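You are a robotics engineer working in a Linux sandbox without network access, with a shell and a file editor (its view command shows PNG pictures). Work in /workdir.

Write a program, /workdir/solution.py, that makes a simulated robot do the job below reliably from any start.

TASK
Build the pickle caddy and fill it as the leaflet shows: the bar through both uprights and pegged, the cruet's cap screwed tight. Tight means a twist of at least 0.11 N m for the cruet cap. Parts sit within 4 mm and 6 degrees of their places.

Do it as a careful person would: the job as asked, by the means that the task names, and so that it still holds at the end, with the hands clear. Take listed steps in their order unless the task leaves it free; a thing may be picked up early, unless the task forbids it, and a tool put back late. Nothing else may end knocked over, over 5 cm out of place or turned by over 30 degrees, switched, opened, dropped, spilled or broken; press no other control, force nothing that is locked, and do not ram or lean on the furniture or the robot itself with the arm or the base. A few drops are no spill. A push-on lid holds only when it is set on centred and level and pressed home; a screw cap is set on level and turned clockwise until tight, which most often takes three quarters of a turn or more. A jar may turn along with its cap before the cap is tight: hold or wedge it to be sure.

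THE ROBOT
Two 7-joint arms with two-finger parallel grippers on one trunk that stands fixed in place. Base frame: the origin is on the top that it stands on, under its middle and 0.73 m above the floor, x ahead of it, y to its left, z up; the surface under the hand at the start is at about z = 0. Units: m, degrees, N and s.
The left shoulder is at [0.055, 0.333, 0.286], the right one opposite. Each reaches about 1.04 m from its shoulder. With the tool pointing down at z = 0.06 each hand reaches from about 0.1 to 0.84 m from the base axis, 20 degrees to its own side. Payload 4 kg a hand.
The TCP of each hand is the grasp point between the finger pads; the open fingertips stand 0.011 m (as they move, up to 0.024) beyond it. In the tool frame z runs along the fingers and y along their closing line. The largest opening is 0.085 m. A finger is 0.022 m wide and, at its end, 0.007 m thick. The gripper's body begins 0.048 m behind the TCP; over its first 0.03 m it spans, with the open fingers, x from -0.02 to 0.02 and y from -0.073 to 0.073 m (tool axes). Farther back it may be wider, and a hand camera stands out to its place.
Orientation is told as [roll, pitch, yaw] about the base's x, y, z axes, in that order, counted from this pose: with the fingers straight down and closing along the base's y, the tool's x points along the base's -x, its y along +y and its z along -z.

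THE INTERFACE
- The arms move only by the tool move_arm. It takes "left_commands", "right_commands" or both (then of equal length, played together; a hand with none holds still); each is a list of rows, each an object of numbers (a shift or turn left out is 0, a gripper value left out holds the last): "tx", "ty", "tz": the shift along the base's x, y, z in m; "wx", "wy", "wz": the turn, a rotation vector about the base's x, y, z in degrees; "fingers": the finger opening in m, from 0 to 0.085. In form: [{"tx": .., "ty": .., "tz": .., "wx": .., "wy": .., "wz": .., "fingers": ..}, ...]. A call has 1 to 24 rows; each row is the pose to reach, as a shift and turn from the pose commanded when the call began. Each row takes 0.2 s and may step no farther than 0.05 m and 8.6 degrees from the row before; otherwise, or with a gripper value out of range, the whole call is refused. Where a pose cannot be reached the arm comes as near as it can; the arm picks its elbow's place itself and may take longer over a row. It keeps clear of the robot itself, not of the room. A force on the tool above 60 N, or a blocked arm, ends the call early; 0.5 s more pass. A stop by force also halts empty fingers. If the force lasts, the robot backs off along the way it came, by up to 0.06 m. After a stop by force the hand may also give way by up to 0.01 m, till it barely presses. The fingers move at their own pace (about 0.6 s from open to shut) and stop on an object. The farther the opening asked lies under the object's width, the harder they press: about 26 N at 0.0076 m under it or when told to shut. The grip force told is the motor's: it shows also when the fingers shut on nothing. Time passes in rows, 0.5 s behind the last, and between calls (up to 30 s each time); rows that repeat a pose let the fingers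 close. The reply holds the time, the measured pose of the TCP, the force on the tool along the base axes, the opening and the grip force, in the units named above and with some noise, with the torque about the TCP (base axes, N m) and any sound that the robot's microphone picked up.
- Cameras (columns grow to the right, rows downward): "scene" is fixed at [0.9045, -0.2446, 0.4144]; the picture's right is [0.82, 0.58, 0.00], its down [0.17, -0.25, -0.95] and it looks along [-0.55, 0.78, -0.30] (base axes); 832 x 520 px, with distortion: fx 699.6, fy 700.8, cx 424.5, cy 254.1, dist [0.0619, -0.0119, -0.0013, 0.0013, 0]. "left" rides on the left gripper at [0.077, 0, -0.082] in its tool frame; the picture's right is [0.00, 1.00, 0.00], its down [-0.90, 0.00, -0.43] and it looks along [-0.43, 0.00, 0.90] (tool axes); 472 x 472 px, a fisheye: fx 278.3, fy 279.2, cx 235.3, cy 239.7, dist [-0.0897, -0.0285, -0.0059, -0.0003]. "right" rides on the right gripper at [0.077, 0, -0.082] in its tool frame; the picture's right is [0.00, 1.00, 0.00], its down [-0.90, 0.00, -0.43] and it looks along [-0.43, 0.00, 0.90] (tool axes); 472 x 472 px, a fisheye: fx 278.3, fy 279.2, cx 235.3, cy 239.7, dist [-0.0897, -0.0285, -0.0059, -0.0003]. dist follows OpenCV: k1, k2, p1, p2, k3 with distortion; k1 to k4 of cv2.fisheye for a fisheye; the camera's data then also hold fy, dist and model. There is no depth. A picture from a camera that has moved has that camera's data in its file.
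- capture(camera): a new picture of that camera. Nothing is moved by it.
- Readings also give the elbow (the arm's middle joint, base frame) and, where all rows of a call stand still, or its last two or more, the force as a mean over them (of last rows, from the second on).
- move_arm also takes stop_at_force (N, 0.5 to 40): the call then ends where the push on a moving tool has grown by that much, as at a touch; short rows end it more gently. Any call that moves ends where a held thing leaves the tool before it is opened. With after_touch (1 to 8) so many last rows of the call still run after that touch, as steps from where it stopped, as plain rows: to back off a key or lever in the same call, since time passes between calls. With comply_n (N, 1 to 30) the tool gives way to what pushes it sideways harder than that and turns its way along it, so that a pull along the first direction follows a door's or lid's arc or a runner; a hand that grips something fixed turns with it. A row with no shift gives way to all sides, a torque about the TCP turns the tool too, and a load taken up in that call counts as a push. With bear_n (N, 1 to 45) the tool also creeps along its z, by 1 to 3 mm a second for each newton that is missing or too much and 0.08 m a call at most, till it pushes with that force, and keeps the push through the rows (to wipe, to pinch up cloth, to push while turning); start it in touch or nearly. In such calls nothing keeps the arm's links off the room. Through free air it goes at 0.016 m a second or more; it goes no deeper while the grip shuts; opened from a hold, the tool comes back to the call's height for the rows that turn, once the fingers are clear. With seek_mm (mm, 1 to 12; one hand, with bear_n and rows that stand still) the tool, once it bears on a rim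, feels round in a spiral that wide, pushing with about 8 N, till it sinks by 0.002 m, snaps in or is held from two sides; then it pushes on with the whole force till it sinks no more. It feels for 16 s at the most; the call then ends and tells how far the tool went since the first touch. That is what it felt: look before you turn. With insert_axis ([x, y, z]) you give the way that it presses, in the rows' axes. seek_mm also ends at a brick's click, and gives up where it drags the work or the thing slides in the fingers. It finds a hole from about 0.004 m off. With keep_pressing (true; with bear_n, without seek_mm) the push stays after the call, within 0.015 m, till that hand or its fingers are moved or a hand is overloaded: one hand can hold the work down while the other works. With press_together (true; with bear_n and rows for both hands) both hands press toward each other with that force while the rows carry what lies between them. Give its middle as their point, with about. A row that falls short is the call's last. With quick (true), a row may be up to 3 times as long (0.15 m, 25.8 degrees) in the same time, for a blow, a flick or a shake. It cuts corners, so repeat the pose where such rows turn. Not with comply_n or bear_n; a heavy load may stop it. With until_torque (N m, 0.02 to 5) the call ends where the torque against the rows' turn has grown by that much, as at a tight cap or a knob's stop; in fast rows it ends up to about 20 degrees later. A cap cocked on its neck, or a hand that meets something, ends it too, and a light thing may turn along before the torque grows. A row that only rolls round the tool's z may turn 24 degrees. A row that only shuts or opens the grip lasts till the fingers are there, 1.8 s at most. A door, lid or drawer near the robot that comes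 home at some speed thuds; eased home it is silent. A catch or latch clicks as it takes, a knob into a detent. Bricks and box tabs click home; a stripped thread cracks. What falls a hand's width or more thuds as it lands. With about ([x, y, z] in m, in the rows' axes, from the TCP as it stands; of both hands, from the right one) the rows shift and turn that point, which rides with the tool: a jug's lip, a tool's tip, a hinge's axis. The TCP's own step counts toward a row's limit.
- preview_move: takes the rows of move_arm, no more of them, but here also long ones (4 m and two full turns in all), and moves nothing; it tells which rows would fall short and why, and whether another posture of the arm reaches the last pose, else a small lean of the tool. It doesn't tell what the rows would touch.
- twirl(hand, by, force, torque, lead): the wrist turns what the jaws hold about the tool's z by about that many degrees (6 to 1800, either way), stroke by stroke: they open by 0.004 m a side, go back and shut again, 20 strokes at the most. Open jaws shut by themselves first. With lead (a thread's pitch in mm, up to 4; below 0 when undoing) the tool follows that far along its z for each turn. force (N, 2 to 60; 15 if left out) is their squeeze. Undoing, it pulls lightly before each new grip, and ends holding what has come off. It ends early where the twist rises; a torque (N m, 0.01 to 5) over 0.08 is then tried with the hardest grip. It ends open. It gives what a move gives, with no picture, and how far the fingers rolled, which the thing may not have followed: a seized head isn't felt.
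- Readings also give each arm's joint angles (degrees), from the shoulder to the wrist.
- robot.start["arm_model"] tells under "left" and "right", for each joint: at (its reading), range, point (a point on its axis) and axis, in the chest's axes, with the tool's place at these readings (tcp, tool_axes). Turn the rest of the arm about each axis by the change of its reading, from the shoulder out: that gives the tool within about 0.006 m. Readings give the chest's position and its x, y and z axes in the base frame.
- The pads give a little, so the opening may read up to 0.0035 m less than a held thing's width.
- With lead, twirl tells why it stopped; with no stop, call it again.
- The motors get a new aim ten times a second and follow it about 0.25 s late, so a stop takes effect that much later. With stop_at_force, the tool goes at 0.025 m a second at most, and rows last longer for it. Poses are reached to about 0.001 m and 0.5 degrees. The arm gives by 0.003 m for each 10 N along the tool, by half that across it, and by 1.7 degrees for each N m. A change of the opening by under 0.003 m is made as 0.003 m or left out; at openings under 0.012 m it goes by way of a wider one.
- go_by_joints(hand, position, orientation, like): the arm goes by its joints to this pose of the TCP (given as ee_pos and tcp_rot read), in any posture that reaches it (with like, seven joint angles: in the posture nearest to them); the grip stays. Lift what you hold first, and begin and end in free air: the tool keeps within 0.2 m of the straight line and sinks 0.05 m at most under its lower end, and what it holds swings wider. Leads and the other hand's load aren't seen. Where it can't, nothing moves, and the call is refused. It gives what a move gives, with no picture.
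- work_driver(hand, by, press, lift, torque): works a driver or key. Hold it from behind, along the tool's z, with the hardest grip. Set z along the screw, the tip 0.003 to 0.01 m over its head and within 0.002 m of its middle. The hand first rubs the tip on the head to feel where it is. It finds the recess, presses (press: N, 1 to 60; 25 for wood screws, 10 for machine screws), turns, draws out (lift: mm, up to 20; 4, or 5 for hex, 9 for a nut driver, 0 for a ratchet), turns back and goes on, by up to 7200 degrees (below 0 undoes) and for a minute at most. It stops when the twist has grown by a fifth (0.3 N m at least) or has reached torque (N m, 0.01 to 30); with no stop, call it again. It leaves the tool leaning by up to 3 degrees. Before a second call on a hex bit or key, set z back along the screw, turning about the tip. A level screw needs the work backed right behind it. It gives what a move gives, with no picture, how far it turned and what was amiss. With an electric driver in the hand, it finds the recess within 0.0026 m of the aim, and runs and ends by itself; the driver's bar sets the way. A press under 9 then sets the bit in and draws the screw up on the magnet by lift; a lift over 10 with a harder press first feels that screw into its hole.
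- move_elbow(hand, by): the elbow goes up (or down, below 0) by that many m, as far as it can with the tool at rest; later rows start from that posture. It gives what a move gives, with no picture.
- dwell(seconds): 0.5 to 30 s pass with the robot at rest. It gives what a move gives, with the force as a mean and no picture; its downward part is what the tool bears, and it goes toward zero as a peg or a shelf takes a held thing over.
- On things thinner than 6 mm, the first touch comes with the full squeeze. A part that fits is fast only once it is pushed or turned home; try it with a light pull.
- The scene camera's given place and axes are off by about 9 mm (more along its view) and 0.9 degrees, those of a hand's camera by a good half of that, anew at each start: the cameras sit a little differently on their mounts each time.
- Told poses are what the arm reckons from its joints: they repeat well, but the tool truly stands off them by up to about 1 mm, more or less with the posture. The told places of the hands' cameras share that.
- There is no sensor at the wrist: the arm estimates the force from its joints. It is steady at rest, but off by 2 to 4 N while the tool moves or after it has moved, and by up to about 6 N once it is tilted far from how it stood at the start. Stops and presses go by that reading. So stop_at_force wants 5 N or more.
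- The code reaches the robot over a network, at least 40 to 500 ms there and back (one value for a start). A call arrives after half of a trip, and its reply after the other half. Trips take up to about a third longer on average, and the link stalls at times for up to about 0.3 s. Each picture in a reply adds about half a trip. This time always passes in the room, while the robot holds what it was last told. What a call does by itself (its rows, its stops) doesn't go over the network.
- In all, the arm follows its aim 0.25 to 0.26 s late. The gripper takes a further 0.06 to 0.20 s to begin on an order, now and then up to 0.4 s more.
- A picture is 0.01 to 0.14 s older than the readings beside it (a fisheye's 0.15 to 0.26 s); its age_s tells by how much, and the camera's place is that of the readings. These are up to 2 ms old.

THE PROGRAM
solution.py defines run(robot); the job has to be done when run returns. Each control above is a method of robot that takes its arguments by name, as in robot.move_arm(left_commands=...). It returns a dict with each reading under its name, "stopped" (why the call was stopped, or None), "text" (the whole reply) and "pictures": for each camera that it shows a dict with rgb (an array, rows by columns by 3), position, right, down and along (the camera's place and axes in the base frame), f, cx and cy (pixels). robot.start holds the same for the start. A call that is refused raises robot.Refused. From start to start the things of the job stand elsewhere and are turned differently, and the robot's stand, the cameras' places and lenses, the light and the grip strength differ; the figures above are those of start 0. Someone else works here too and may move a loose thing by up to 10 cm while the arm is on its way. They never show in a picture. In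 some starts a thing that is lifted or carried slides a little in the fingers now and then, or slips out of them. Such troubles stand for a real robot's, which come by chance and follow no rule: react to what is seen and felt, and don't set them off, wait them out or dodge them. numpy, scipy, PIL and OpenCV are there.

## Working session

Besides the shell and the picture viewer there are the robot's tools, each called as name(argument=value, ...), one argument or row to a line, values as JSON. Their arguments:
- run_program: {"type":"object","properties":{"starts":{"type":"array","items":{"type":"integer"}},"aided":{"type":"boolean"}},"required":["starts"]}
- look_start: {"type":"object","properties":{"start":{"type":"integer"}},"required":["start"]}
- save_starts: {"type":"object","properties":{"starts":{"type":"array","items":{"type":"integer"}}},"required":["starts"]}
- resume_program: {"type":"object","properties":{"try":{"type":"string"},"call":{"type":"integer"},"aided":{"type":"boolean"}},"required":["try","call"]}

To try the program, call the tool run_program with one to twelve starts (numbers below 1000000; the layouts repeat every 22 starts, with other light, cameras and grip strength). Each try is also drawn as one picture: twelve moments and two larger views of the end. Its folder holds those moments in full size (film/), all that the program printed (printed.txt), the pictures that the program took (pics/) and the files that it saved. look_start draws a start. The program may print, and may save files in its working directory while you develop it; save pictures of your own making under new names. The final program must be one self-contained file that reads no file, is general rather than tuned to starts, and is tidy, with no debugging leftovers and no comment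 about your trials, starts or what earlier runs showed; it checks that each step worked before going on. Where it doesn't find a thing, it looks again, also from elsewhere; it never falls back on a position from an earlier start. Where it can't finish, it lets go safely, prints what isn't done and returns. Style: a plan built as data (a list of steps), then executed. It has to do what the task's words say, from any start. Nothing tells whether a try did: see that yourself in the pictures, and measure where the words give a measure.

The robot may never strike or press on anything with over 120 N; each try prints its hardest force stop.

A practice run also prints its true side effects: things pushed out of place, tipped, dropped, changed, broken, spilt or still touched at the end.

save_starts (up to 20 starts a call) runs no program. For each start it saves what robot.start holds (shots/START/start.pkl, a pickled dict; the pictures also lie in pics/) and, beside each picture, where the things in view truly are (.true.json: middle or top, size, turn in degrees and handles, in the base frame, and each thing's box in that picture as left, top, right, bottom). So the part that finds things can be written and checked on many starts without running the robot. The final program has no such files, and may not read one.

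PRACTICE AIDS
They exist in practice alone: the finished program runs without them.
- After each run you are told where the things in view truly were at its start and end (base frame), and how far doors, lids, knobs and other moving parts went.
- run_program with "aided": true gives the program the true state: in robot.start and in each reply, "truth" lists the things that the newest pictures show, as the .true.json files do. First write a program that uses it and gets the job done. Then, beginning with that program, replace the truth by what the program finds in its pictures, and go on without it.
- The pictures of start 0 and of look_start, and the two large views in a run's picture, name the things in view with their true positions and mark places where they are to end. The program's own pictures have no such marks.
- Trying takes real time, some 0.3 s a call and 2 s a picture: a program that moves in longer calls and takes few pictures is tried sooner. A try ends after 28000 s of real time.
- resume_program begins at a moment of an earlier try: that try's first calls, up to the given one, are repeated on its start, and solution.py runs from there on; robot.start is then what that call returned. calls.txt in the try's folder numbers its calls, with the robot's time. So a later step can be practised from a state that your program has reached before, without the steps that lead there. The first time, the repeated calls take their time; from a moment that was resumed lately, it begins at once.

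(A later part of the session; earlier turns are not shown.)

run_program(
  starts=[400,401,402,403,404,405,406,407,408,409,410,411],
)

```text
start 400: the program ran to its end; ended at 1282 s after 685 calls; force stops 0; side effects: none; picture: runs/055_start400/film.png
truly, at the start (base frame, m): caddy base middle [0.466, 0.584, 0.024], turned 99.0 degrees; white pickle crock middle [0.325, 0.465, 0.038], turned 90.0 degrees; blue pickle crock middle [0.31, 0.873, 0.038], turned 101.0 degrees; soy cruet middle [0.352, 0.265, 0.037], turned 88.0 degrees; chilli shaker middle [0.304, 0.942, 0.052], turned 21.0 degrees; caddy upright middle [0.44, 0.45, 0.085], turned 90.0 degrees; locking peg middle [0.47, 0.36, 0.038], turned 90.0 degrees; caddy upright middle [0.44, 0.85, 0.085], turned 90.0 degrees; locking peg middle [0.47, 0.94, 0.038], turned 90.0 degrees; carrying bar middle [0.26, 0.65, 0.02], turned 90.0 degrees; white crock lid middle [0.311, 0.341, 0.025], turned 8.0 degrees; blue crock lid middle [0.196, 0.964, 0.019], turned -42.0 degrees; cruet cap middle [0.205, 0.335, 0.02], turned 98.0 degrees; black board middle [0.37, 0.65, 0.015], turned 90.0 degrees; teal t-shirt middle [0.328, -0.09, 0.022], its own corners (two of the hem, then the upper outer ends) [[0.379, -0.067, 0.003], [0.324, -0.096, 0.002], [0.296, -0.028, 0.001], [0.372, -0.205, 0.002]], the middle of its top edge [0.283, -0.125, 0.002], 22% lying open; pickle caddy leaflet middle [0.104, 0.661, 0.133], turned 91.0 degrees
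truly, at the end (base frame, m): caddy base middle [0.465, 0.584, 0.024], turned 98.0 degrees; white pickle crock middle [0.505, 0.554, 0.044], turned 84.0 degrees; blue pickle crock middle [0.495, 0.625, 0.044], turned 87.0 degrees; soy cruet middle [0.434, 0.543, 0.055], turned -86.0 degrees; chilli shaker middle [0.425, 0.615, 0.058], turned -9.0 degrees; caddy upright middle [0.478, 0.496, 0.091], turned 98.0 degrees; locking peg middle [0.479, 0.487, 0.154], turned 98.0 degrees; caddy upright middle [0.453, 0.672, 0.091], turned 98.0 degrees; locking peg middle [0.452, 0.683, 0.154], turned 98.0 degrees; carrying bar middle [0.465, 0.585, 0.142], turned 98.0 degrees; white crock lid middle [0.505, 0.554, 0.077], turned 43.0 degrees; blue crock lid middle [0.494, 0.625, 0.077], turned -52.0 degrees; cruet cap middle [0.434, 0.543, 0.094], turned -68.0 degrees; black board middle [0.37, 0.65, 0.015], turned 90.0 degrees; teal t-shirt middle [0.328, -0.09, 0.022], its own corners (two of the hem, then the upper outer ends) [[0.379, -0.067, 0.003], [0.324, -0.096, 0.002], [0.296, -0.028, 0.001], [0.372, -0.205, 0.002]], the middle of its top edge [0.283, -0.125, 0.002], 22% lying open; folded yellow t-shirt middle [0.385, -0.395, 0.031], turned 91.0 degrees
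cap: the cap slipped out of the fingers
not done: the cap is screwed down, but was not felt to be tight
the caddy is built and filled

start 401: the program ran to its end; ended at 969 s after 679 calls; force stops 0; side effects: none; picture: runs/055_start401/film.png
truly, at the start (base frame, m): caddy base middle [0.43, 0.686, 0.024], turned 87.0 degrees; white pickle crock middle [0.541, 0.471, 0.033], turned -96.0 degrees; blue pickle crock middle [0.379, 1.023, 0.034], turned 104.0 degrees; soy cruet middle [0.346, 0.266, 0.037], turned -144.0 degrees; chilli shaker middle [0.351, 0.913, 0.052], turned -130.0 degrees; caddy upright middle [0.44, 0.45, 0.085], turned 90.0 degrees; locking peg middle [0.47, 0.36, 0.038], turned 90.0 degrees; caddy upright middle [0.44, 0.85, 0.085], turned 90.0 degrees; locking peg middle [0.47, 0.94, 0.038], turned 90.0 degrees; carrying bar middle [0.246, 0.674, 0.02], turned 104.0 degrees; white crock lid middle [0.26, 0.313, 0.025], turned -88.0 degrees; blue crock lid middle [0.266, 0.892, 0.025], turned -61.0 degrees; cruet cap middle [0.236, 0.428, 0.026], turned -158.0 degrees; pickle caddy leaflet middle [0.091, 0.626, 0.133], turned 91.0 degrees; teal t-shirt middle [0.328, -0.09, 0.022], its own corners (two of the hem, then the upper outer ends) [[0.379, -0.067, 0.003], [0.324, -0.096, 0.002], [0.296, -0.028, 0.001], [0.372, -0.205, 0.002]], the middle of its top edge [0.283, -0.125, 0.002], 22% lying open; black board middle [0.37, 0.65, 0.015], turned 90.0 degrees
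truly, at the end (base frame, m): caddy base middle [0.43, 0.688, 0.024], turned 86.0 degrees; white pickle crock middle [0.463, 0.651, 0.044], turned -62.0 degrees; blue pickle crock middle [0.468, 0.722, 0.044], turned 125.0 degrees; soy cruet middle [0.391, 0.653, 0.055], turned 44.0 degrees; chilli shaker middle [0.397, 0.727, 0.058], turned -146.0 degrees; caddy upright middle [0.424, 0.6, 0.091], turned 86.0 degrees; locking peg middle [0.424, 0.591, 0.154], turned 86.0 degrees; caddy upright middle [0.436, 0.775, 0.091], turned 86.0 degrees; locking peg middle [0.437, 0.788, 0.154], turned 86.0 degrees; carrying bar middle [0.43, 0.689, 0.142], turned 86.0 degrees; white crock lid middle [0.463, 0.65, 0.077], turned -23.0 degrees; blue crock lid middle [0.467, 0.723, 0.077], turned -41.0 degrees; cruet cap middle [0.391, 0.653, 0.094], turned -23.0 degrees; black board middle [0.37, 0.65, 0.015], turned 90.0 degrees; teal t-shirt middle [0.328, -0.09, 0.022], its own corners (two of the hem, then the upper outer ends) [[0.379, -0.067, 0.003], [0.324, -0.096, 0.002], [0.296, -0.028, 0.001], [0.372, -0.205, 0.002]], the middle of its top edge [0.283, -0.125, 0.002], 22% lying open; folded yellow t-shirt middle [0.385, -0.395, 0.031], turned 91.0 degrees
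truly, parts that move: brown pizza box right lid wing turns from 90 (shut) to 0 (open) degrees: 0 at the start, 0 to 0 on the way, 0 at the end; brown pizza box right back ear turns from 90 (shut) to 0 (open) degrees: 0 at the start, 0 to 0 on the way, 0 at the end; brown pizza box right side turns from 90 (shut) to 0 (open) degrees: 0 at the start, 0 to 0 on the way, 0 at the end
the caddy is built and filled

start 402: the program ran to its end; ended at 1054 s after 692 calls; force stops 0; side effects: none; picture: runs/055_start402/film.png
truly, at the start (base frame, m): caddy base middle [0.406, 0.684, 0.024], turned 1.0 degrees; white pickle crock middle [0.355, 0.441, 0.038], turned 5.0 degrees; blue pickle crock middle [0.33, 0.852, 0.038], turned -83.0 degrees; soy cruet middle [0.402, 0.306, 0.049], turned -98.0 degrees; chilli shaker middle [0.4, 1.076, 0.017], turned 3.0 degrees; caddy upright middle [0.445, 0.449, 0.085], turned 91.0 degrees; locking peg middle [0.477, 0.359, 0.038], turned 91.0 degrees; caddy upright middle [0.439, 0.848, 0.085], turned 91.0 degrees; locking peg middle [0.467, 0.939, 0.038], turned 91.0 degrees; carrying bar middle [0.272, 0.565, 0.02], turned -88.0 degrees; white crock lid middle [0.306, 0.267, 0.019], turned 141.0 degrees; blue crock lid middle [0.192, 0.964, 0.019], turned 62.0 degrees; cruet cap middle [0.212, 0.388, 0.02], turned 99.0 degrees; teal t-shirt middle [0.328, -0.09, 0.022], its own corners (two of the hem, then the upper outer ends) [[0.379, -0.067, 0.003], [0.324, -0.096, 0.002], [0.296, -0.028, 0.001], [0.372, -0.205, 0.002]], the middle of its top edge [0.283, -0.125, 0.002], 22% lying open; black board middle [0.372, 0.647, 0.015], turned 91.0 degrees; pickle caddy leaflet middle [0.102, 0.649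, 0.133], turned 91.0 degrees
truly, at the end (base frame, m): caddy base middle [0.407, 0.686, 0.024], turned 1.0 degrees; white pickle crock middle [0.373, 0.65, 0.044], turned -13.0 degrees; blue pickle crock middle [0.445, 0.652, 0.044], turned -138.0 degrees; soy cruet middle [0.37, 0.721, 0.055], turned 51.0 degrees; chilli shaker middle [0.443, 0.722, 0.058], turned 19.0 degrees; caddy upright middle [0.319, 0.685, 0.091], turned 1.0 degrees; locking peg middle [0.308, 0.685, 0.154], turned -179.0 degrees; caddy upright middle [0.496, 0.687, 0.091], turned 1.0 degrees; locking peg middle [0.505, 0.688, 0.154], turned 1.0 degrees; carrying bar middle [0.407, 0.686, 0.142], turned 1.0 degrees; white crock lid middle [0.372, 0.65, 0.077], turned -162.0 degrees; blue crock lid middle [0.444, 0.652, 0.077], turned 13.0 degrees; cruet cap middle [0.37, 0.721, 0.094], turned 12.0 degrees; black board middle [0.372, 0.647, 0.015], turned 91.0 degrees; teal t-shirt middle [0.328, -0.09, 0.022], its own corners (two of the hem, then the upper outer ends) [[0.379, -0.067, 0.003], [0.324, -0.096, 0.002], [0.296, -0.028, 0.001], [0.372, -0.205, 0.002]], the middle of its top edge [0.283, -0.125, 0.002], 22% lying open; folded yellow t-shirt middle [0.385, -0.395, 0.031], turned 91.0 degrees
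the caddy is built and filled

start 403: the program ran to its end; ended at 920 s after 597 calls; force stops 0; side effects: none; picture: runs/055_start403/film.png
truly, at the start (base frame, m): caddy base middle [0.363, 0.609, 0.024], turned -95.0 degrees; white pickle crock middle [0.253, 0.405, 0.038], turned -65.0 degrees; blue pickle crock middle [0.492, 0.935, 0.033], turned -23.0 degrees; soy cruet middle [0.294, 0.21, 0.037], turned -93.0 degrees; chilli shaker middle [0.302, 0.898, 0.052], turned 142.0 degrees; caddy upright middle [0.39, 0.4, 0.085], turned 90.0 degrees; locking peg middle [0.42, 0.31, 0.038], turned 90.0 degrees; caddy upright middle [0.39, 0.8, 0.085], turned 90.0 degrees; locking peg middle [0.42, 0.89, 0.038], turned 90.0 degrees; carrying bar middle [0.218, 0.691, 0.02], turned -89.0 degrees; white crock lid middle [0.305, 0.284, 0.025], turned -93.0 degrees; blue crock lid middle [0.198, 0.863, 0.025], turned -175.0 degrees; cruet cap middle [0.151, 0.297, 0.014], turned -119.0 degrees; black board middle [0.32, 0.6, 0.015], turned 90.0 degrees; teal t-shirt middle [0.278, -0.14, 0.022], its own corners (two of the hem, then the upper outer ends) [[0.329, -0.117, 0.003], [0.274, -0.146, 0.002], [0.246, -0.078, 0.001], [0.322, -0.255, 0.002]], the middle of its top edge [0.233, -0.175, 0.002], 22% lying open; pickle caddy leaflet middle [0.046, 0.649, 0.133], turned 89.0 degrees
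truly, at the end (base frame, m): caddy base middle [0.366, 0.61, 0.024], turned -96.0 degrees; white pickle crock middle [0.335, 0.649, 0.044], turned -164.0 degrees; blue pickle crock middle [0.328, 0.578, 0.044], turned 29.0 degrees; soy cruet middle [0.406, 0.642, 0.055], turned 154.0 degrees; chilli shaker middle [0.398, 0.57, 0.058], turned 113.0 degrees; caddy upright middle [0.357, 0.521, 0.091], turned 84.0 degrees; locking peg middle [0.356, 0.512, 0.154], turned 84.0 degrees; caddy upright middle [0.374, 0.698, 0.091], turned 84.0 degrees; locking peg middle [0.376, 0.709, 0.154], turned 84.0 degrees; carrying bar middle [0.366, 0.61, 0.142], turned -96.0 degrees; white crock lid middle [0.336, 0.65, 0.077], turned -35.0 degrees; blue crock lid middle [0.329, 0.578, 0.077], turned -175.0 degrees; cruet cap middle [0.406, 0.642, 0.094], turned 120.0 degrees; black board middle [0.32, 0.6, 0.015], turned 90.0 degrees; teal t-shirt middle [0.278, -0.14, 0.022], its own corners (two of the hem, then the upper outer ends) [[0.329, -0.117, 0.003], [0.274, -0.146, 0.002], [0.246, -0.078, 0.001], [0.322, -0.255, 0.002]], the middle of its top edge [0.233, -0.175, 0.002], 22% lying open; folded yellow t-shirt middle [0.335, -0.445, 0.031], turned 91.0 degrees
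the caddy is built and filled

start 404: the program ran to its end; ended at 936 s after 612 calls; force stops 0; side effects: none; picture: runs/055_start404/film.png
truly, at the start (base frame, m): caddy base middle [0.445, 0.618, 0.024], turned -10.0 degrees; white pickle crock middle [0.323, 0.482, 0.038], turned 90.0 degrees; blue pickle crock middle [0.321, 0.826, 0.038], turned -56.0 degrees; soy cruet middle [0.354, 0.395, 0.049], turned 3.0 degrees; chilli shaker middle [0.478, 0.753, 0.052], turned -178.0 degrees; caddy upright middle [0.438, 0.467, 0.085], turned 90.0 degrees; locking peg middle [0.468, 0.377, 0.038], turned 90.0 degrees; caddy upright middle [0.436, 0.867, 0.085], turned 90.0 degrees; locking peg middle [0.466, 0.957, 0.038], turned 90.0 degrees; carrying bar middle [0.257, 0.667, 0.02], turned 90.0 degrees; white crock lid middle [0.439, 0.291, 0.02], turned 26.0 degrees; blue crock lid middle [0.262, 0.967, 0.025], turned -76.0 degrees; cruet cap middle [0.236, 0.445, 0.026], turned 40.0 degrees; pickle caddy leaflet middle [0.094, 0.634, 0.133], turned 92.0 degrees; teal t-shirt middle [0.328, -0.09, 0.022], its own corners (two of the hem, then the upper outer ends) [[0.379, -0.067, 0.003], [0.324, -0.096, 0.002], [0.296, -0.028, 0.001], [0.372, -0.205, 0.002]], the middle of its top edge [0.283, -0.125, 0.002], 22% lying open; black board middle [0.367, 0.667, 0.015], turned 90.0 degrees
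truly, at the end (base frame, m): caddy base middle [0.447, 0.618, 0.024], turned -10.0 degrees; white pickle crock middle [0.406, 0.59, 0.044], turned 79.0 degrees; blue pickle crock middle [0.477, 0.577, 0.044], turned -135.0 degrees; soy cruet middle [0.417, 0.66, 0.055], turned -75.0 degrees; chilli shaker middle [0.49, 0.647, 0.058], turned 138.0 degrees; caddy upright middle [0.534, 0.603, 0.091], turned -10.0 degrees; locking peg middle [0.545, 0.602, 0.154], turned 170.0 degrees; caddy upright middle [0.36, 0.633, 0.091], turned -10.0 degrees; locking peg middle [0.35, 0.635, 0.154], turned -9.0 degrees; carrying bar middle [0.447, 0.618, 0.142], turned 170.0 degrees; white crock lid middle [0.406, 0.59, 0.077], turned 80.0 degrees; blue crock lid middle [0.477, 0.578, 0.077], turned -107.0 degrees; cruet cap middle [0.417, 0.66, 0.094], turned -59.0 degrees; black board middle [0.367, 0.667, 0.015], turned 90.0 degrees; teal t-shirt middle [0.328, -0.09, 0.022], its own corners (two of the hem, then the upper outer ends) [[0.379, -0.067, 0.003], [0.324, -0.096, 0.002], [0.296, -0.028, 0.001], [0.372, -0.205, 0.002]], the middle of its top edge [0.283, -0.125, 0.002], 22% lying open; folded yellow t-shirt middle [0.385, -0.395, 0.031], turned 91.0 degrees
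blue lid: the blue lid is no longer where it was
the caddy is built and filled

start 405: the program ran to its end; ended at 1092 s after 624 calls; force stops 0; side effects: none; picture: runs/055_start405/film.png
truly, at the start (base frame, m): caddy base middle [0.415, 0.665, 0.024], turned 18.0 degrees; white pickle crock middle [0.36, 0.491, 0.038], turned -62.0 degrees; blue pickle crock middle [0.325, 0.907, 0.038], turned -14.0 degrees; soy cruet middle [0.497, 0.265, 0.037], turned -95.0 degrees; chilli shaker middle [0.386, 0.975, 0.052], turned 1.0 degrees; caddy upright middle [0.44, 0.45, 0.085], turned 90.0 degrees; locking peg middle [0.47, 0.36, 0.038], turned 90.0 degrees; caddy upright middle [0.44, 0.85, 0.085], turned 90.0 degrees; locking peg middle [0.47, 0.94, 0.038], turned 90.0 degrees; carrying bar middle [0.26, 0.62, 0.02], turned -89.0 degrees; white crock lid middle [0.372, 0.352, 0.025], turned 135.0 degrees; blue crock lid middle [0.194, 0.911, 0.016], turned 26.0 degrees; cruet cap middle [0.206, 0.366, 0.02], turned -123.0 degrees; pickle caddy leaflet middle [0.088, 0.643, 0.133], turned 89.0 degrees; teal t-shirt middle [0.328, -0.09, 0.022], its own corners (two of the hem, then the upper outer ends) [[0.379, -0.067, 0.003], [0.324, -0.096, 0.002], [0.296, -0.028, 0.001], [0.372, -0.205, 0.002]], the middle of its top edge [0.283, -0.125, 0.002], 22% lying open; black board middle [0.37, 0.65, 0.015], turned 90.0 degrees
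truly, at the end (base frame, m): caddy base middle [0.417, 0.667, 0.024], turned 18.0 degrees; white pickle crock middle [0.394, 0.623, 0.044], turned -64.0 degrees; blue pickle crock middle [0.463, 0.645, 0.044], turned -45.0 degrees; soy cruet middle [0.371, 0.691, 0.055], turned -120.0 degrees; chilli shaker middle [0.442, 0.713, 0.058], turned -39.0 degrees; caddy upright middle [0.333, 0.64, 0.091], turned 18.0 degrees; locking peg middle [0.324, 0.638, 0.154], turned -162.0 degrees; caddy upright middle [0.502, 0.694, 0.091], turned 18.0 degrees; locking peg middle [0.513, 0.697, 0.154], turned 18.0 degrees; carrying bar middle [0.419, 0.667, 0.142], turned 17.0 degrees; white crock lid middle [0.394, 0.623, 0.077], turned 174.0 degrees; blue crock lid middle [0.464, 0.644, 0.077], turned -7.0 degrees; cruet cap middle [0.371, 0.691, 0.094], turned -90.0 degrees; black board middle [0.37, 0.65, 0.015], turned 90.0 degrees; teal t-shirt middle [0.328, -0.09, 0.022], its own corners (two of the hem, then the upper outer ends) [[0.379, -0.067, 0.003], [0.324, -0.096, 0.002], [0.296, -0.028, 0.001], [0.372, -0.205, 0.002]], the middle of its top edge [0.283, -0.125, 0.002], 22% lying open; folded yellow t-shirt middle [0.385, -0.395, 0.031], turned 91.0 degrees
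white crock: the white crock is no longer where it was
the caddy is built and filled

start 406: the program ran to its end; ended at 1117 s after 710 calls; force stops 0; side effects: none; picture: runs/055_start406/film.png
truly, at the start (base frame, m): caddy base middle [0.391, 0.643, 0.024], turned 91.0 degrees; white pickle crock middle [0.538, 0.443, 0.035], turned 120.0 degrees; blue pickle crock middle [0.535, 0.678, 0.034], turned 76.0 degrees; soy cruet middle [0.453, 0.298, 0.049], turned 4.0 degrees; chilli shaker middle [0.396, 1.072, 0.017], turned -1.0 degrees; caddy upright middle [0.446, 0.445, 0.085], turned 91.0 degrees; locking peg middle [0.478, 0.355, 0.038], turned 91.0 degrees; caddy upright middle [0.436, 0.844, 0.085], turned 91.0 degrees; locking peg middle [0.464, 0.935, 0.038], turned 91.0 degrees; carrying bar middle [0.261, 0.64, 0.02], turned 91.0 degrees; white crock lid middle [0.293, 0.356, 0.025], turned 91.0 degrees; blue crock lid middle [0.178, 0.914, 0.013], turned -39.0 degrees; cruet cap middle [0.253, 0.46, 0.026], turned 91.0 degrees; pickle caddy leaflet middle [0.095, 0.65, 0.133], turned 90.0 degrees; teal t-shirt middle [0.328, -0.09, 0.022], its own corners (two of the hem, then the upper outer ends) [[0.379, -0.067, 0.003], [0.324, -0.096, 0.002], [0.296, -0.028, 0.001], [0.372, -0.205, 0.002]], the middle of its top edge [0.283, -0.125, 0.002], 22% lying open; black board middle [0.371, 0.643, 0.015], turned 91.0 degrees
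truly, at the end (base frame, m): caddy base middle [0.391, 0.644, 0.024], turned 91.0 degrees; white pickle crock middle [0.427, 0.61, 0.044], turned 142.0 degrees; blue pickle crock middle [0.425, 0.682, 0.044], turned 113.0 degrees; soy cruet middle [0.355, 0.608, 0.055], turned 138.0 degrees; chilli shaker middle [0.355, 0.681, 0.058], turned 116.0 degrees; caddy upright middle [0.393, 0.556, 0.091], turned 91.0 degrees; locking peg middle [0.394, 0.547, 0.154], turned 91.0 degrees; caddy upright middle [0.389, 0.733, 0.091], turned 91.0 degrees; locking peg middle [0.389, 0.744, 0.154], turned 92.0 degrees; carrying bar middle [0.391, 0.645, 0.142], turned 91.0 degrees; white crock lid middle [0.427, 0.609, 0.077], turned 129.0 degrees; blue crock lid middle [0.425, 0.682, 0.077], turned -63.0 degrees; cruet cap middle [0.355, 0.608, 0.094], turned -108.0 degrees; black board middle [0.371, 0.643, 0.015], turned 91.0 degrees; teal t-shirt middle [0.328, -0.09, 0.022], its own corners (two of the hem, then the upper outer ends) [[0.379, -0.067, 0.003], [0.324, -0.096, 0.002], [0.296, -0.028, 0.001], [0.372, -0.205, 0.002]], the middle of its top edge [0.283, -0.125, 0.002], 22% lying open; folded yellow t-shirt middle [0.385, -0.395, 0.031], turned 91.0 degrees
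cap: the cap is no longer where it was
the caddy is built and filled

start 407: the program ran to its end; ended at 984 s after 548 calls; force stops 0; side effects: caddy onions on the floor; picture: runs/055_start407/film.png
truly, at the start (base frame, m): caddy base middle [0.341, 0.6, 0.024], turned 91.0 degrees; white pickle crock middle [0.491, 0.632, 0.033], turned 32.0 degrees; blue pickle crock middle [0.298, 0.772, 0.038], turned -29.0 degrees; soy cruet middle [0.455, 0.216, 0.037], turned -67.0 degrees; chilli shaker middle [0.358, 0.904, 0.052], turned -159.0 degrees; caddy upright middle [0.395, 0.401, 0.085], turned 91.0 degrees; locking peg middle [0.427, 0.312, 0.038], turned 91.0 degrees; caddy upright middle [0.386, 0.801, 0.085], turned 91.0 degrees; locking peg middle [0.414, 0.892, 0.038], turned 91.0 degrees; carrying bar middle [0.211, 0.598, 0.02], turned 91.0 degrees; white crock lid middle [0.303, 0.233, 0.023], turned -4.0 degrees; blue crock lid middle [0.215, 0.787, 0.025], turned 173.0 degrees; cruet cap middle [0.164, 0.355, 0.021], turned 170.0 degrees; pickle caddy leaflet middle [0.045, 0.6, 0.133], turned 90.0 degrees; folded yellow t-shirt middle [0.335, -0.445, 0.031], turned 91.0 degrees; folded yellow t-shirt middle [0.325, -0.449, 0.01], turned 89.0 degrees
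truly, at the end (base frame, m): caddy base middle [0.34, 0.6, 0.024], turned 91.0 degrees; blue pickle crock middle [0.298, 0.772, 0.038], turned -29.0 degrees; soy cruet middle [0.455, 0.216, 0.037], turned -67.0 degrees; chilli shaker middle [0.358, 0.904, 0.052], turned -159.0 degrees; caddy upright middle [0.342, 0.512, 0.091], turned 91.0 degrees; locking peg middle [0.427, 0.312, 0.038], turned 91.0 degrees; caddy upright middle [0.338, 0.689, 0.091], turned 91.0 degrees; locking peg middle [0.414, 0.892, 0.038], turned 91.0 degrees; carrying bar middle [0.211, 0.598, 0.02], turned 91.0 degrees; white crock lid middle [0.303, 0.233, 0.023], turned -4.0 degrees; blue crock lid middle [0.215, 0.787, 0.025], turned 173.0 degrees; cruet cap middle [0.164, 0.355, 0.021], turned 170.0 degrees; pickle caddy leaflet middle [0.027, 0.601, 0.133], turned 89.0 degrees; black board middle [0.321, 0.6, 0.015], turned 91.0 degrees; teal t-shirt middle [0.278, -0.14, 0.022], its own corners (two of the hem, then the upper outer ends) [[0.329, -0.117, 0.003], [0.274, -0.146, 0.002], [0.246, -0.078, 0.001], [0.322, -0.255, 0.002]], the middle of its top edge [0.233, -0.175, 0.002], 22% lying open; folded yellow t-shirt middle [0.335, -0.445, 0.031], turned 91.0 degrees
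white crock: the white crock slipped out of the fingers
white crock: the white crock is not to be seen
white crock: the white crock is not to be seen
white crock: the white crock is not to be seen
white crock: the white crock is not to be seen
white crock: the white crock is not to be seen
white crock: the white crock cannot be reached
white crock: the white crock is not to be seen
not done: white crock, blue crock, white lid, blue lid, cruet, cap, shaker, bar, peg 1, peg 2

start 408: the program ran to its end; ended at 899 s after 620 calls; force stops 0; side effects: none; picture: runs/055_start408/film.png
truly, at the start (base frame, m): caddy base middle [0.452, 0.703, 0.024], turned -104.0 degrees; white pickle crock middle [0.348, 0.51, 0.038], turned 108.0 degrees; blue pickle crock middle [0.302, 0.821, 0.038], turned -84.0 degrees; soy cruet middle [0.483, 0.213, 0.023], turned 1.0 degrees; chilli shaker middle [0.215, 0.999, 0.052], turned 119.0 degrees; caddy upright middle [0.43, 0.451, 0.085], turned 90.0 degrees; locking peg middle [0.46, 0.361, 0.038], turned 90.0 degrees; caddy upright middle [0.428, 0.851, 0.085], turned 90.0 degrees; locking peg middle [0.458, 0.941, 0.038], turned 90.0 degrees; carrying bar middle [0.249, 0.65, 0.02], turned 90.0 degrees; white crock lid middle [0.324, 0.356, 0.025], turned 0.0 degrees; blue crock lid middle [0.201, 0.926, 0.023], turned 174.0 degrees; cruet cap middle [0.153, 0.344, 0.012], turned -27.0 degrees; pickle caddy leaflet middle [0.095, 0.65, 0.133], turned 90.0 degrees; teal t-shirt middle [0.328, -0.09, 0.022], its own corners (two of the hem, then the upper outer ends) [[0.379, -0.067, 0.003], [0.324, -0.096, 0.002], [0.296, -0.028, 0.001], [0.372, -0.205, 0.002]], the middle of its top edge [0.283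, -0.125, 0.002], 22% lying open; black board middle [0.359, 0.651, 0.015], turned 90.0 degrees
truly, at the end (base frame, m): caddy base middle [0.454, 0.705, 0.024], turned -104.0 degrees; white pickle crock middle [0.43, 0.749, 0.044], turned 148.0 degrees; blue pickle crock middle [0.412, 0.68, 0.044], turned -65.0 degrees; soy cruet middle [0.498, 0.731, 0.055], turned -29.0 degrees; chilli shaker middle [0.481, 0.662, 0.058], turned 87.0 degrees; caddy upright middle [0.432, 0.62, 0.091], turned 76.0 degrees; locking peg middle [0.429, 0.611, 0.154], turned 76.0 degrees; caddy upright middle [0.475, 0.791, 0.091], turned 76.0 degrees; locking peg middle [0.478, 0.802, 0.154], turned 76.0 degrees; carrying bar middle [0.453, 0.706, 0.142], turned 76.0 degrees; white crock lid middle [0.43, 0.749, 0.077], turned 43.0 degrees; blue crock lid middle [0.412, 0.68, 0.077], turned 154.0 degrees; cruet cap middle [0.498, 0.731, 0.094], turned 116.0 degrees; black board middle [0.359, 0.651, 0.015], turned 90.0 degrees; teal t-shirt middle [0.328, -0.09, 0.022], its own corners (two of the hem, then the upper outer ends) [[0.379, -0.067, 0.003], [0.324, -0.096, 0.002], [0.296, -0.028, 0.001], [0.372, -0.205, 0.002]], the middle of its top edge [0.283, -0.125, 0.002], 22% lying open; folded yellow t-shirt middle [0.385, -0.395, 0.031], turned 91.0 degrees
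the caddy is built and filled

start 409: the program ran to its end; ended at 811 s after 567 calls; force stops 0; side effects: none; picture: runs/055_start409/film.png
truly, at the start (base frame, m): caddy base middle [0.405, 0.593, 0.024], turned -75.0 degrees; white pickle crock middle [0.469, 0.256, 0.038], turned 148.0 degrees; blue pickle crock middle [0.335, 0.935, 0.038], turned 64.0 degrees; soy cruet middle [0.248, 0.32, 0.049], turned -123.0 degrees; chilli shaker middle [0.456, 0.762, 0.052], turned -112.0 degrees; caddy upright middle [0.39, 0.4, 0.085], turned 90.0 degrees; locking peg middle [0.42, 0.31, 0.038], turned 90.0 degrees; caddy upright middle [0.39, 0.8, 0.085], turned 90.0 degrees; locking peg middle [0.42, 0.89, 0.038], turned 90.0 degrees; carrying bar middle [0.21, 0.6, 0.02], turned 90.0 degrees; white crock lid middle [0.301, 0.223, 0.02], turned -168.0 degrees; blue crock lid middle [0.136, 0.86, 0.013], turned 10.0 degrees; cruet cap middle [0.172, 0.646, 0.026], turned -93.0 degrees; folded yellow t-shirt middle [0.335, -0.445, 0.031], turned 91.0 degrees; folded yellow t-shirt middle [0.325, -0.449, 0.01], turned 89.0 degrees; black board middle [0.32, 0.6, 0.015], turned 90.0 degrees
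truly, at the end (base frame, m): caddy base middle [0.406, 0.594, 0.024], turned -75.0 degrees; white pickle crock middle [0.364, 0.62, 0.044], turned -101.0 degrees; blue pickle crock middle [0.382, 0.55, 0.044], turned 28.0 degrees; soy cruet middle [0.431, 0.638, 0.055], turned 143.0 degrees; chilli shaker middle [0.451, 0.569, 0.058], turned -132.0 degrees; caddy upright middle [0.429, 0.508, 0.091], turned 105.0 degrees; locking peg middle [0.431, 0.499, 0.154], turned 104.0 degrees; caddy upright middle [0.384, 0.68, 0.091], turned 105.0 degrees; locking peg middle [0.381, 0.69, 0.154], turned 104.0 degrees; carrying bar middle [0.406, 0.594, 0.142], turned 105.0 degrees; white crock lid middle [0.364, 0.62, 0.077], turned -97.0 degrees; blue crock lid middle [0.383, 0.55, 0.077], turned -31.0 degrees; cruet cap middle [0.431, 0.638, 0.094], turned 145.0 degrees; black board middle [0.32, 0.6, 0.015], turned 90.0 degrees; teal t-shirt middle [0.278, -0.14, 0.022], its own corners (two of the hem, then the upper outer ends) [[0.329, -0.117, 0.003], [0.274, -0.146, 0.002], [0.246, -0.078, 0.001], [0.322, -0.255, 0.002]], the middle of its top edge [0.233, -0.175, 0.002], 22% lying open; folded yellow t-shirt middle [0.335, -0.445, 0.031], turned 91.0 degrees
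white lid: the fingers did not close on the white lid as they should
blue lid: the blue lid slipped out of the fingers
the caddy is built and filled

start 410: the program ran to its end; ended at 1111 s after 663 calls; force stops 0; side effects: none; picture: runs/055_start410/film.png
truly, at the start (base frame, m): caddy base middle [0.417, 0.687, 0.024], turned 7.0 degrees; white pickle crock middle [0.363, 0.462, 0.038], turned 167.0 degrees; blue pickle crock middle [0.3, 1.023, 0.034], turned -39.0 degrees; soy cruet middle [0.319, 0.215, 0.023], turned -2.0 degrees; chilli shaker middle [0.321, 0.93, 0.052], turned 4.0 degrees; caddy upright middle [0.448, 0.447, 0.085], turned 90.0 degrees; locking peg middle [0.478, 0.357, 0.038], turned 90.0 degrees; caddy upright middle [0.447, 0.847, 0.085], turned 90.0 degrees; locking peg middle [0.477, 0.937, 0.038], turned 90.0 degrees; carrying bar middle [0.268, 0.647, 0.02], turned 90.0 degrees; white crock lid middle [0.267, 0.36, 0.025], turned -107.0 degrees; blue crock lid middle [0.193, 0.917, 0.013], turned -22.0 degrees; cruet cap middle [0.182, 0.408, 0.014], turned -82.0 degrees; pickle caddy leaflet middle [0.095, 0.65, 0.133], turned 90.0 degrees; teal t-shirt middle [0.328, -0.09, 0.022], its own corners (two of the hem, then the upper outer ends) [[0.379, -0.067, 0.003], [0.324, -0.096, 0.002], [0.296, -0.028, 0.001], [0.372, -0.205, 0.002]], the middle of its top edge [0.283, -0.125, 0.002], 22% lying open; black board middle [0.378, 0.647, 0.015], turned 90.0 degrees
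truly, at the end (base frame, m): caddy base middle [0.418, 0.689, 0.024], turned 7.0 degrees; white pickle crock middle [0.388, 0.651, 0.044], turned 148.0 degrees; blue pickle crock middle [0.459, 0.66, 0.044], turned -80.0 degrees; soy cruet middle [0.377, 0.721, 0.055], turned -125.0 degrees; chilli shaker middle [0.45, 0.73, 0.058], turned -41.0 degrees; caddy upright middle [0.331, 0.678, 0.091], turned 7.0 degrees; locking peg middle [0.321, 0.677, 0.154], turned -173.0 degrees; caddy upright middle [0.506, 0.7, 0.091], turned 7.0 degrees; locking peg middle [0.516, 0.702, 0.154], turned 7.0 degrees; carrying bar middle [0.418, 0.689, 0.142], turned -173.0 degrees; white crock lid middle [0.388, 0.65, 0.077], turned -96.0 degrees; blue crock lid middle [0.459, 0.661, 0.077], turned -47.0 degrees; cruet cap middle [0.377, 0.721, 0.094], turned -164.0 degrees; black board middle [0.378, 0.647, 0.015], turned 90.0 degrees; teal t-shirt middle [0.328, -0.09, 0.022], its own corners (two of the hem, then the upper outer ends) [[0.379, -0.067, 0.003], [0.324, -0.096, 0.002], [0.296, -0.028, 0.001], [0.372, -0.205, 0.002]], the middle of its top edge [0.283, -0.125, 0.002], 22% lying open; folded yellow t-shirt middle [0.385, -0.395, 0.031], turned 91.0 degrees
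white crock: the white crock is no longer where it was
the caddy is built and filled

start 411: the program ran to its end; ended at 1163 s after 684 calls; force stops 0; side effects: none; picture: runs/055_start411/film.png
truly, at the start (base frame, m): caddy base middle [0.39, 0.65, 0.024], turned 90.0 degrees; white pickle crock middle [0.367, 0.423, 0.038], turned 12.0 degrees; blue pickle crock middle [0.541, 0.632, 0.033], turned -60.0 degrees; soy cruet middle [0.392, 0.228, 0.023], turned -177.0 degrees; chilli shaker middle [0.349, 0.834, 0.052], turned 118.0 degrees; caddy upright middle [0.44, 0.45, 0.085], turned 90.0 degrees; locking peg middle [0.47, 0.36, 0.038], turned 90.0 degrees; caddy upright middle [0.44, 0.85, 0.085], turned 90.0 degrees; locking peg middle [0.47, 0.94, 0.038], turned 90.0 degrees; carrying bar middle [0.242, 0.671, 0.02], turned 93.0 degrees; white crock lid middle [0.489, 0.268, 0.019], turned 11.0 degrees; blue crock lid middle [0.244, 0.97, 0.025], turned -38.0 degrees; cruet cap middle [0.206, 0.353, 0.02], turned 71.0 degrees; pickle caddy leaflet middle [0.102, 0.646, 0.133], turned 90.0 degrees; teal t-shirt middle [0.328, -0.09, 0.022], its own corners (two of the hem, then the upper outer ends) [[0.379, -0.067, 0.003], [0.324, -0.096, 0.002], [0.296, -0.028, 0.001], [0.372, -0.205, 0.002]], the middle of its top edge [0.283, -0.125, 0.002], 22% lying open; black board middle [0.37, 0.65, 0.015], turned 90.0 degrees
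truly, at the end (base frame, m): caddy base middle [0.39, 0.651, 0.024], turned 90.0 degrees; white pickle crock middle [0.425, 0.616, 0.044], turned 12.0 degrees; blue pickle crock middle [0.426, 0.688, 0.044], turned -33.0 degrees; soy cruet middle [0.353, 0.615, 0.055], turned 51.0 degrees; chilli shaker middle [0.354, 0.689, 0.058], turned 63.0 degrees; caddy upright middle [0.389, 0.563, 0.091], turned 90.0 degrees; locking peg middle [0.389, 0.553, 0.154], turned 90.0 degrees; caddy upright middle [0.391, 0.74, 0.091], turned 90.0 degrees; locking peg middle [0.391, 0.751, 0.154], turned 90.0 degrees; carrying bar middle [0.39, 0.652, 0.142], turned 89.0 degrees; white crock lid middle [0.425, 0.616, 0.077], turned 75.0 degrees; blue crock lid middle [0.425, 0.688, 0.077], turned -37.0 degrees; cruet cap middle [0.353, 0.615, 0.094], turned 66.0 degrees; black board middle [0.37, 0.65, 0.015], turned 90.0 degrees; teal t-shirt middle [0.328, -0.09, 0.022], its own corners (two of the hem, then the upper outer ends) [[0.379, -0.067, 0.003], [0.324, -0.096, 0.002], [0.296, -0.028, 0.001], [0.372, -0.205, 0.002]], the middle of its top edge [0.283, -0.125, 0.002], 22% lying open; folded yellow t-shirt middle [0.385, -0.395, 0.031], turned 91.0 degrees
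cap: the cap slipped out of the fingers
shaker: the shaker slipped out of the fingers
the caddy is built and filled
```

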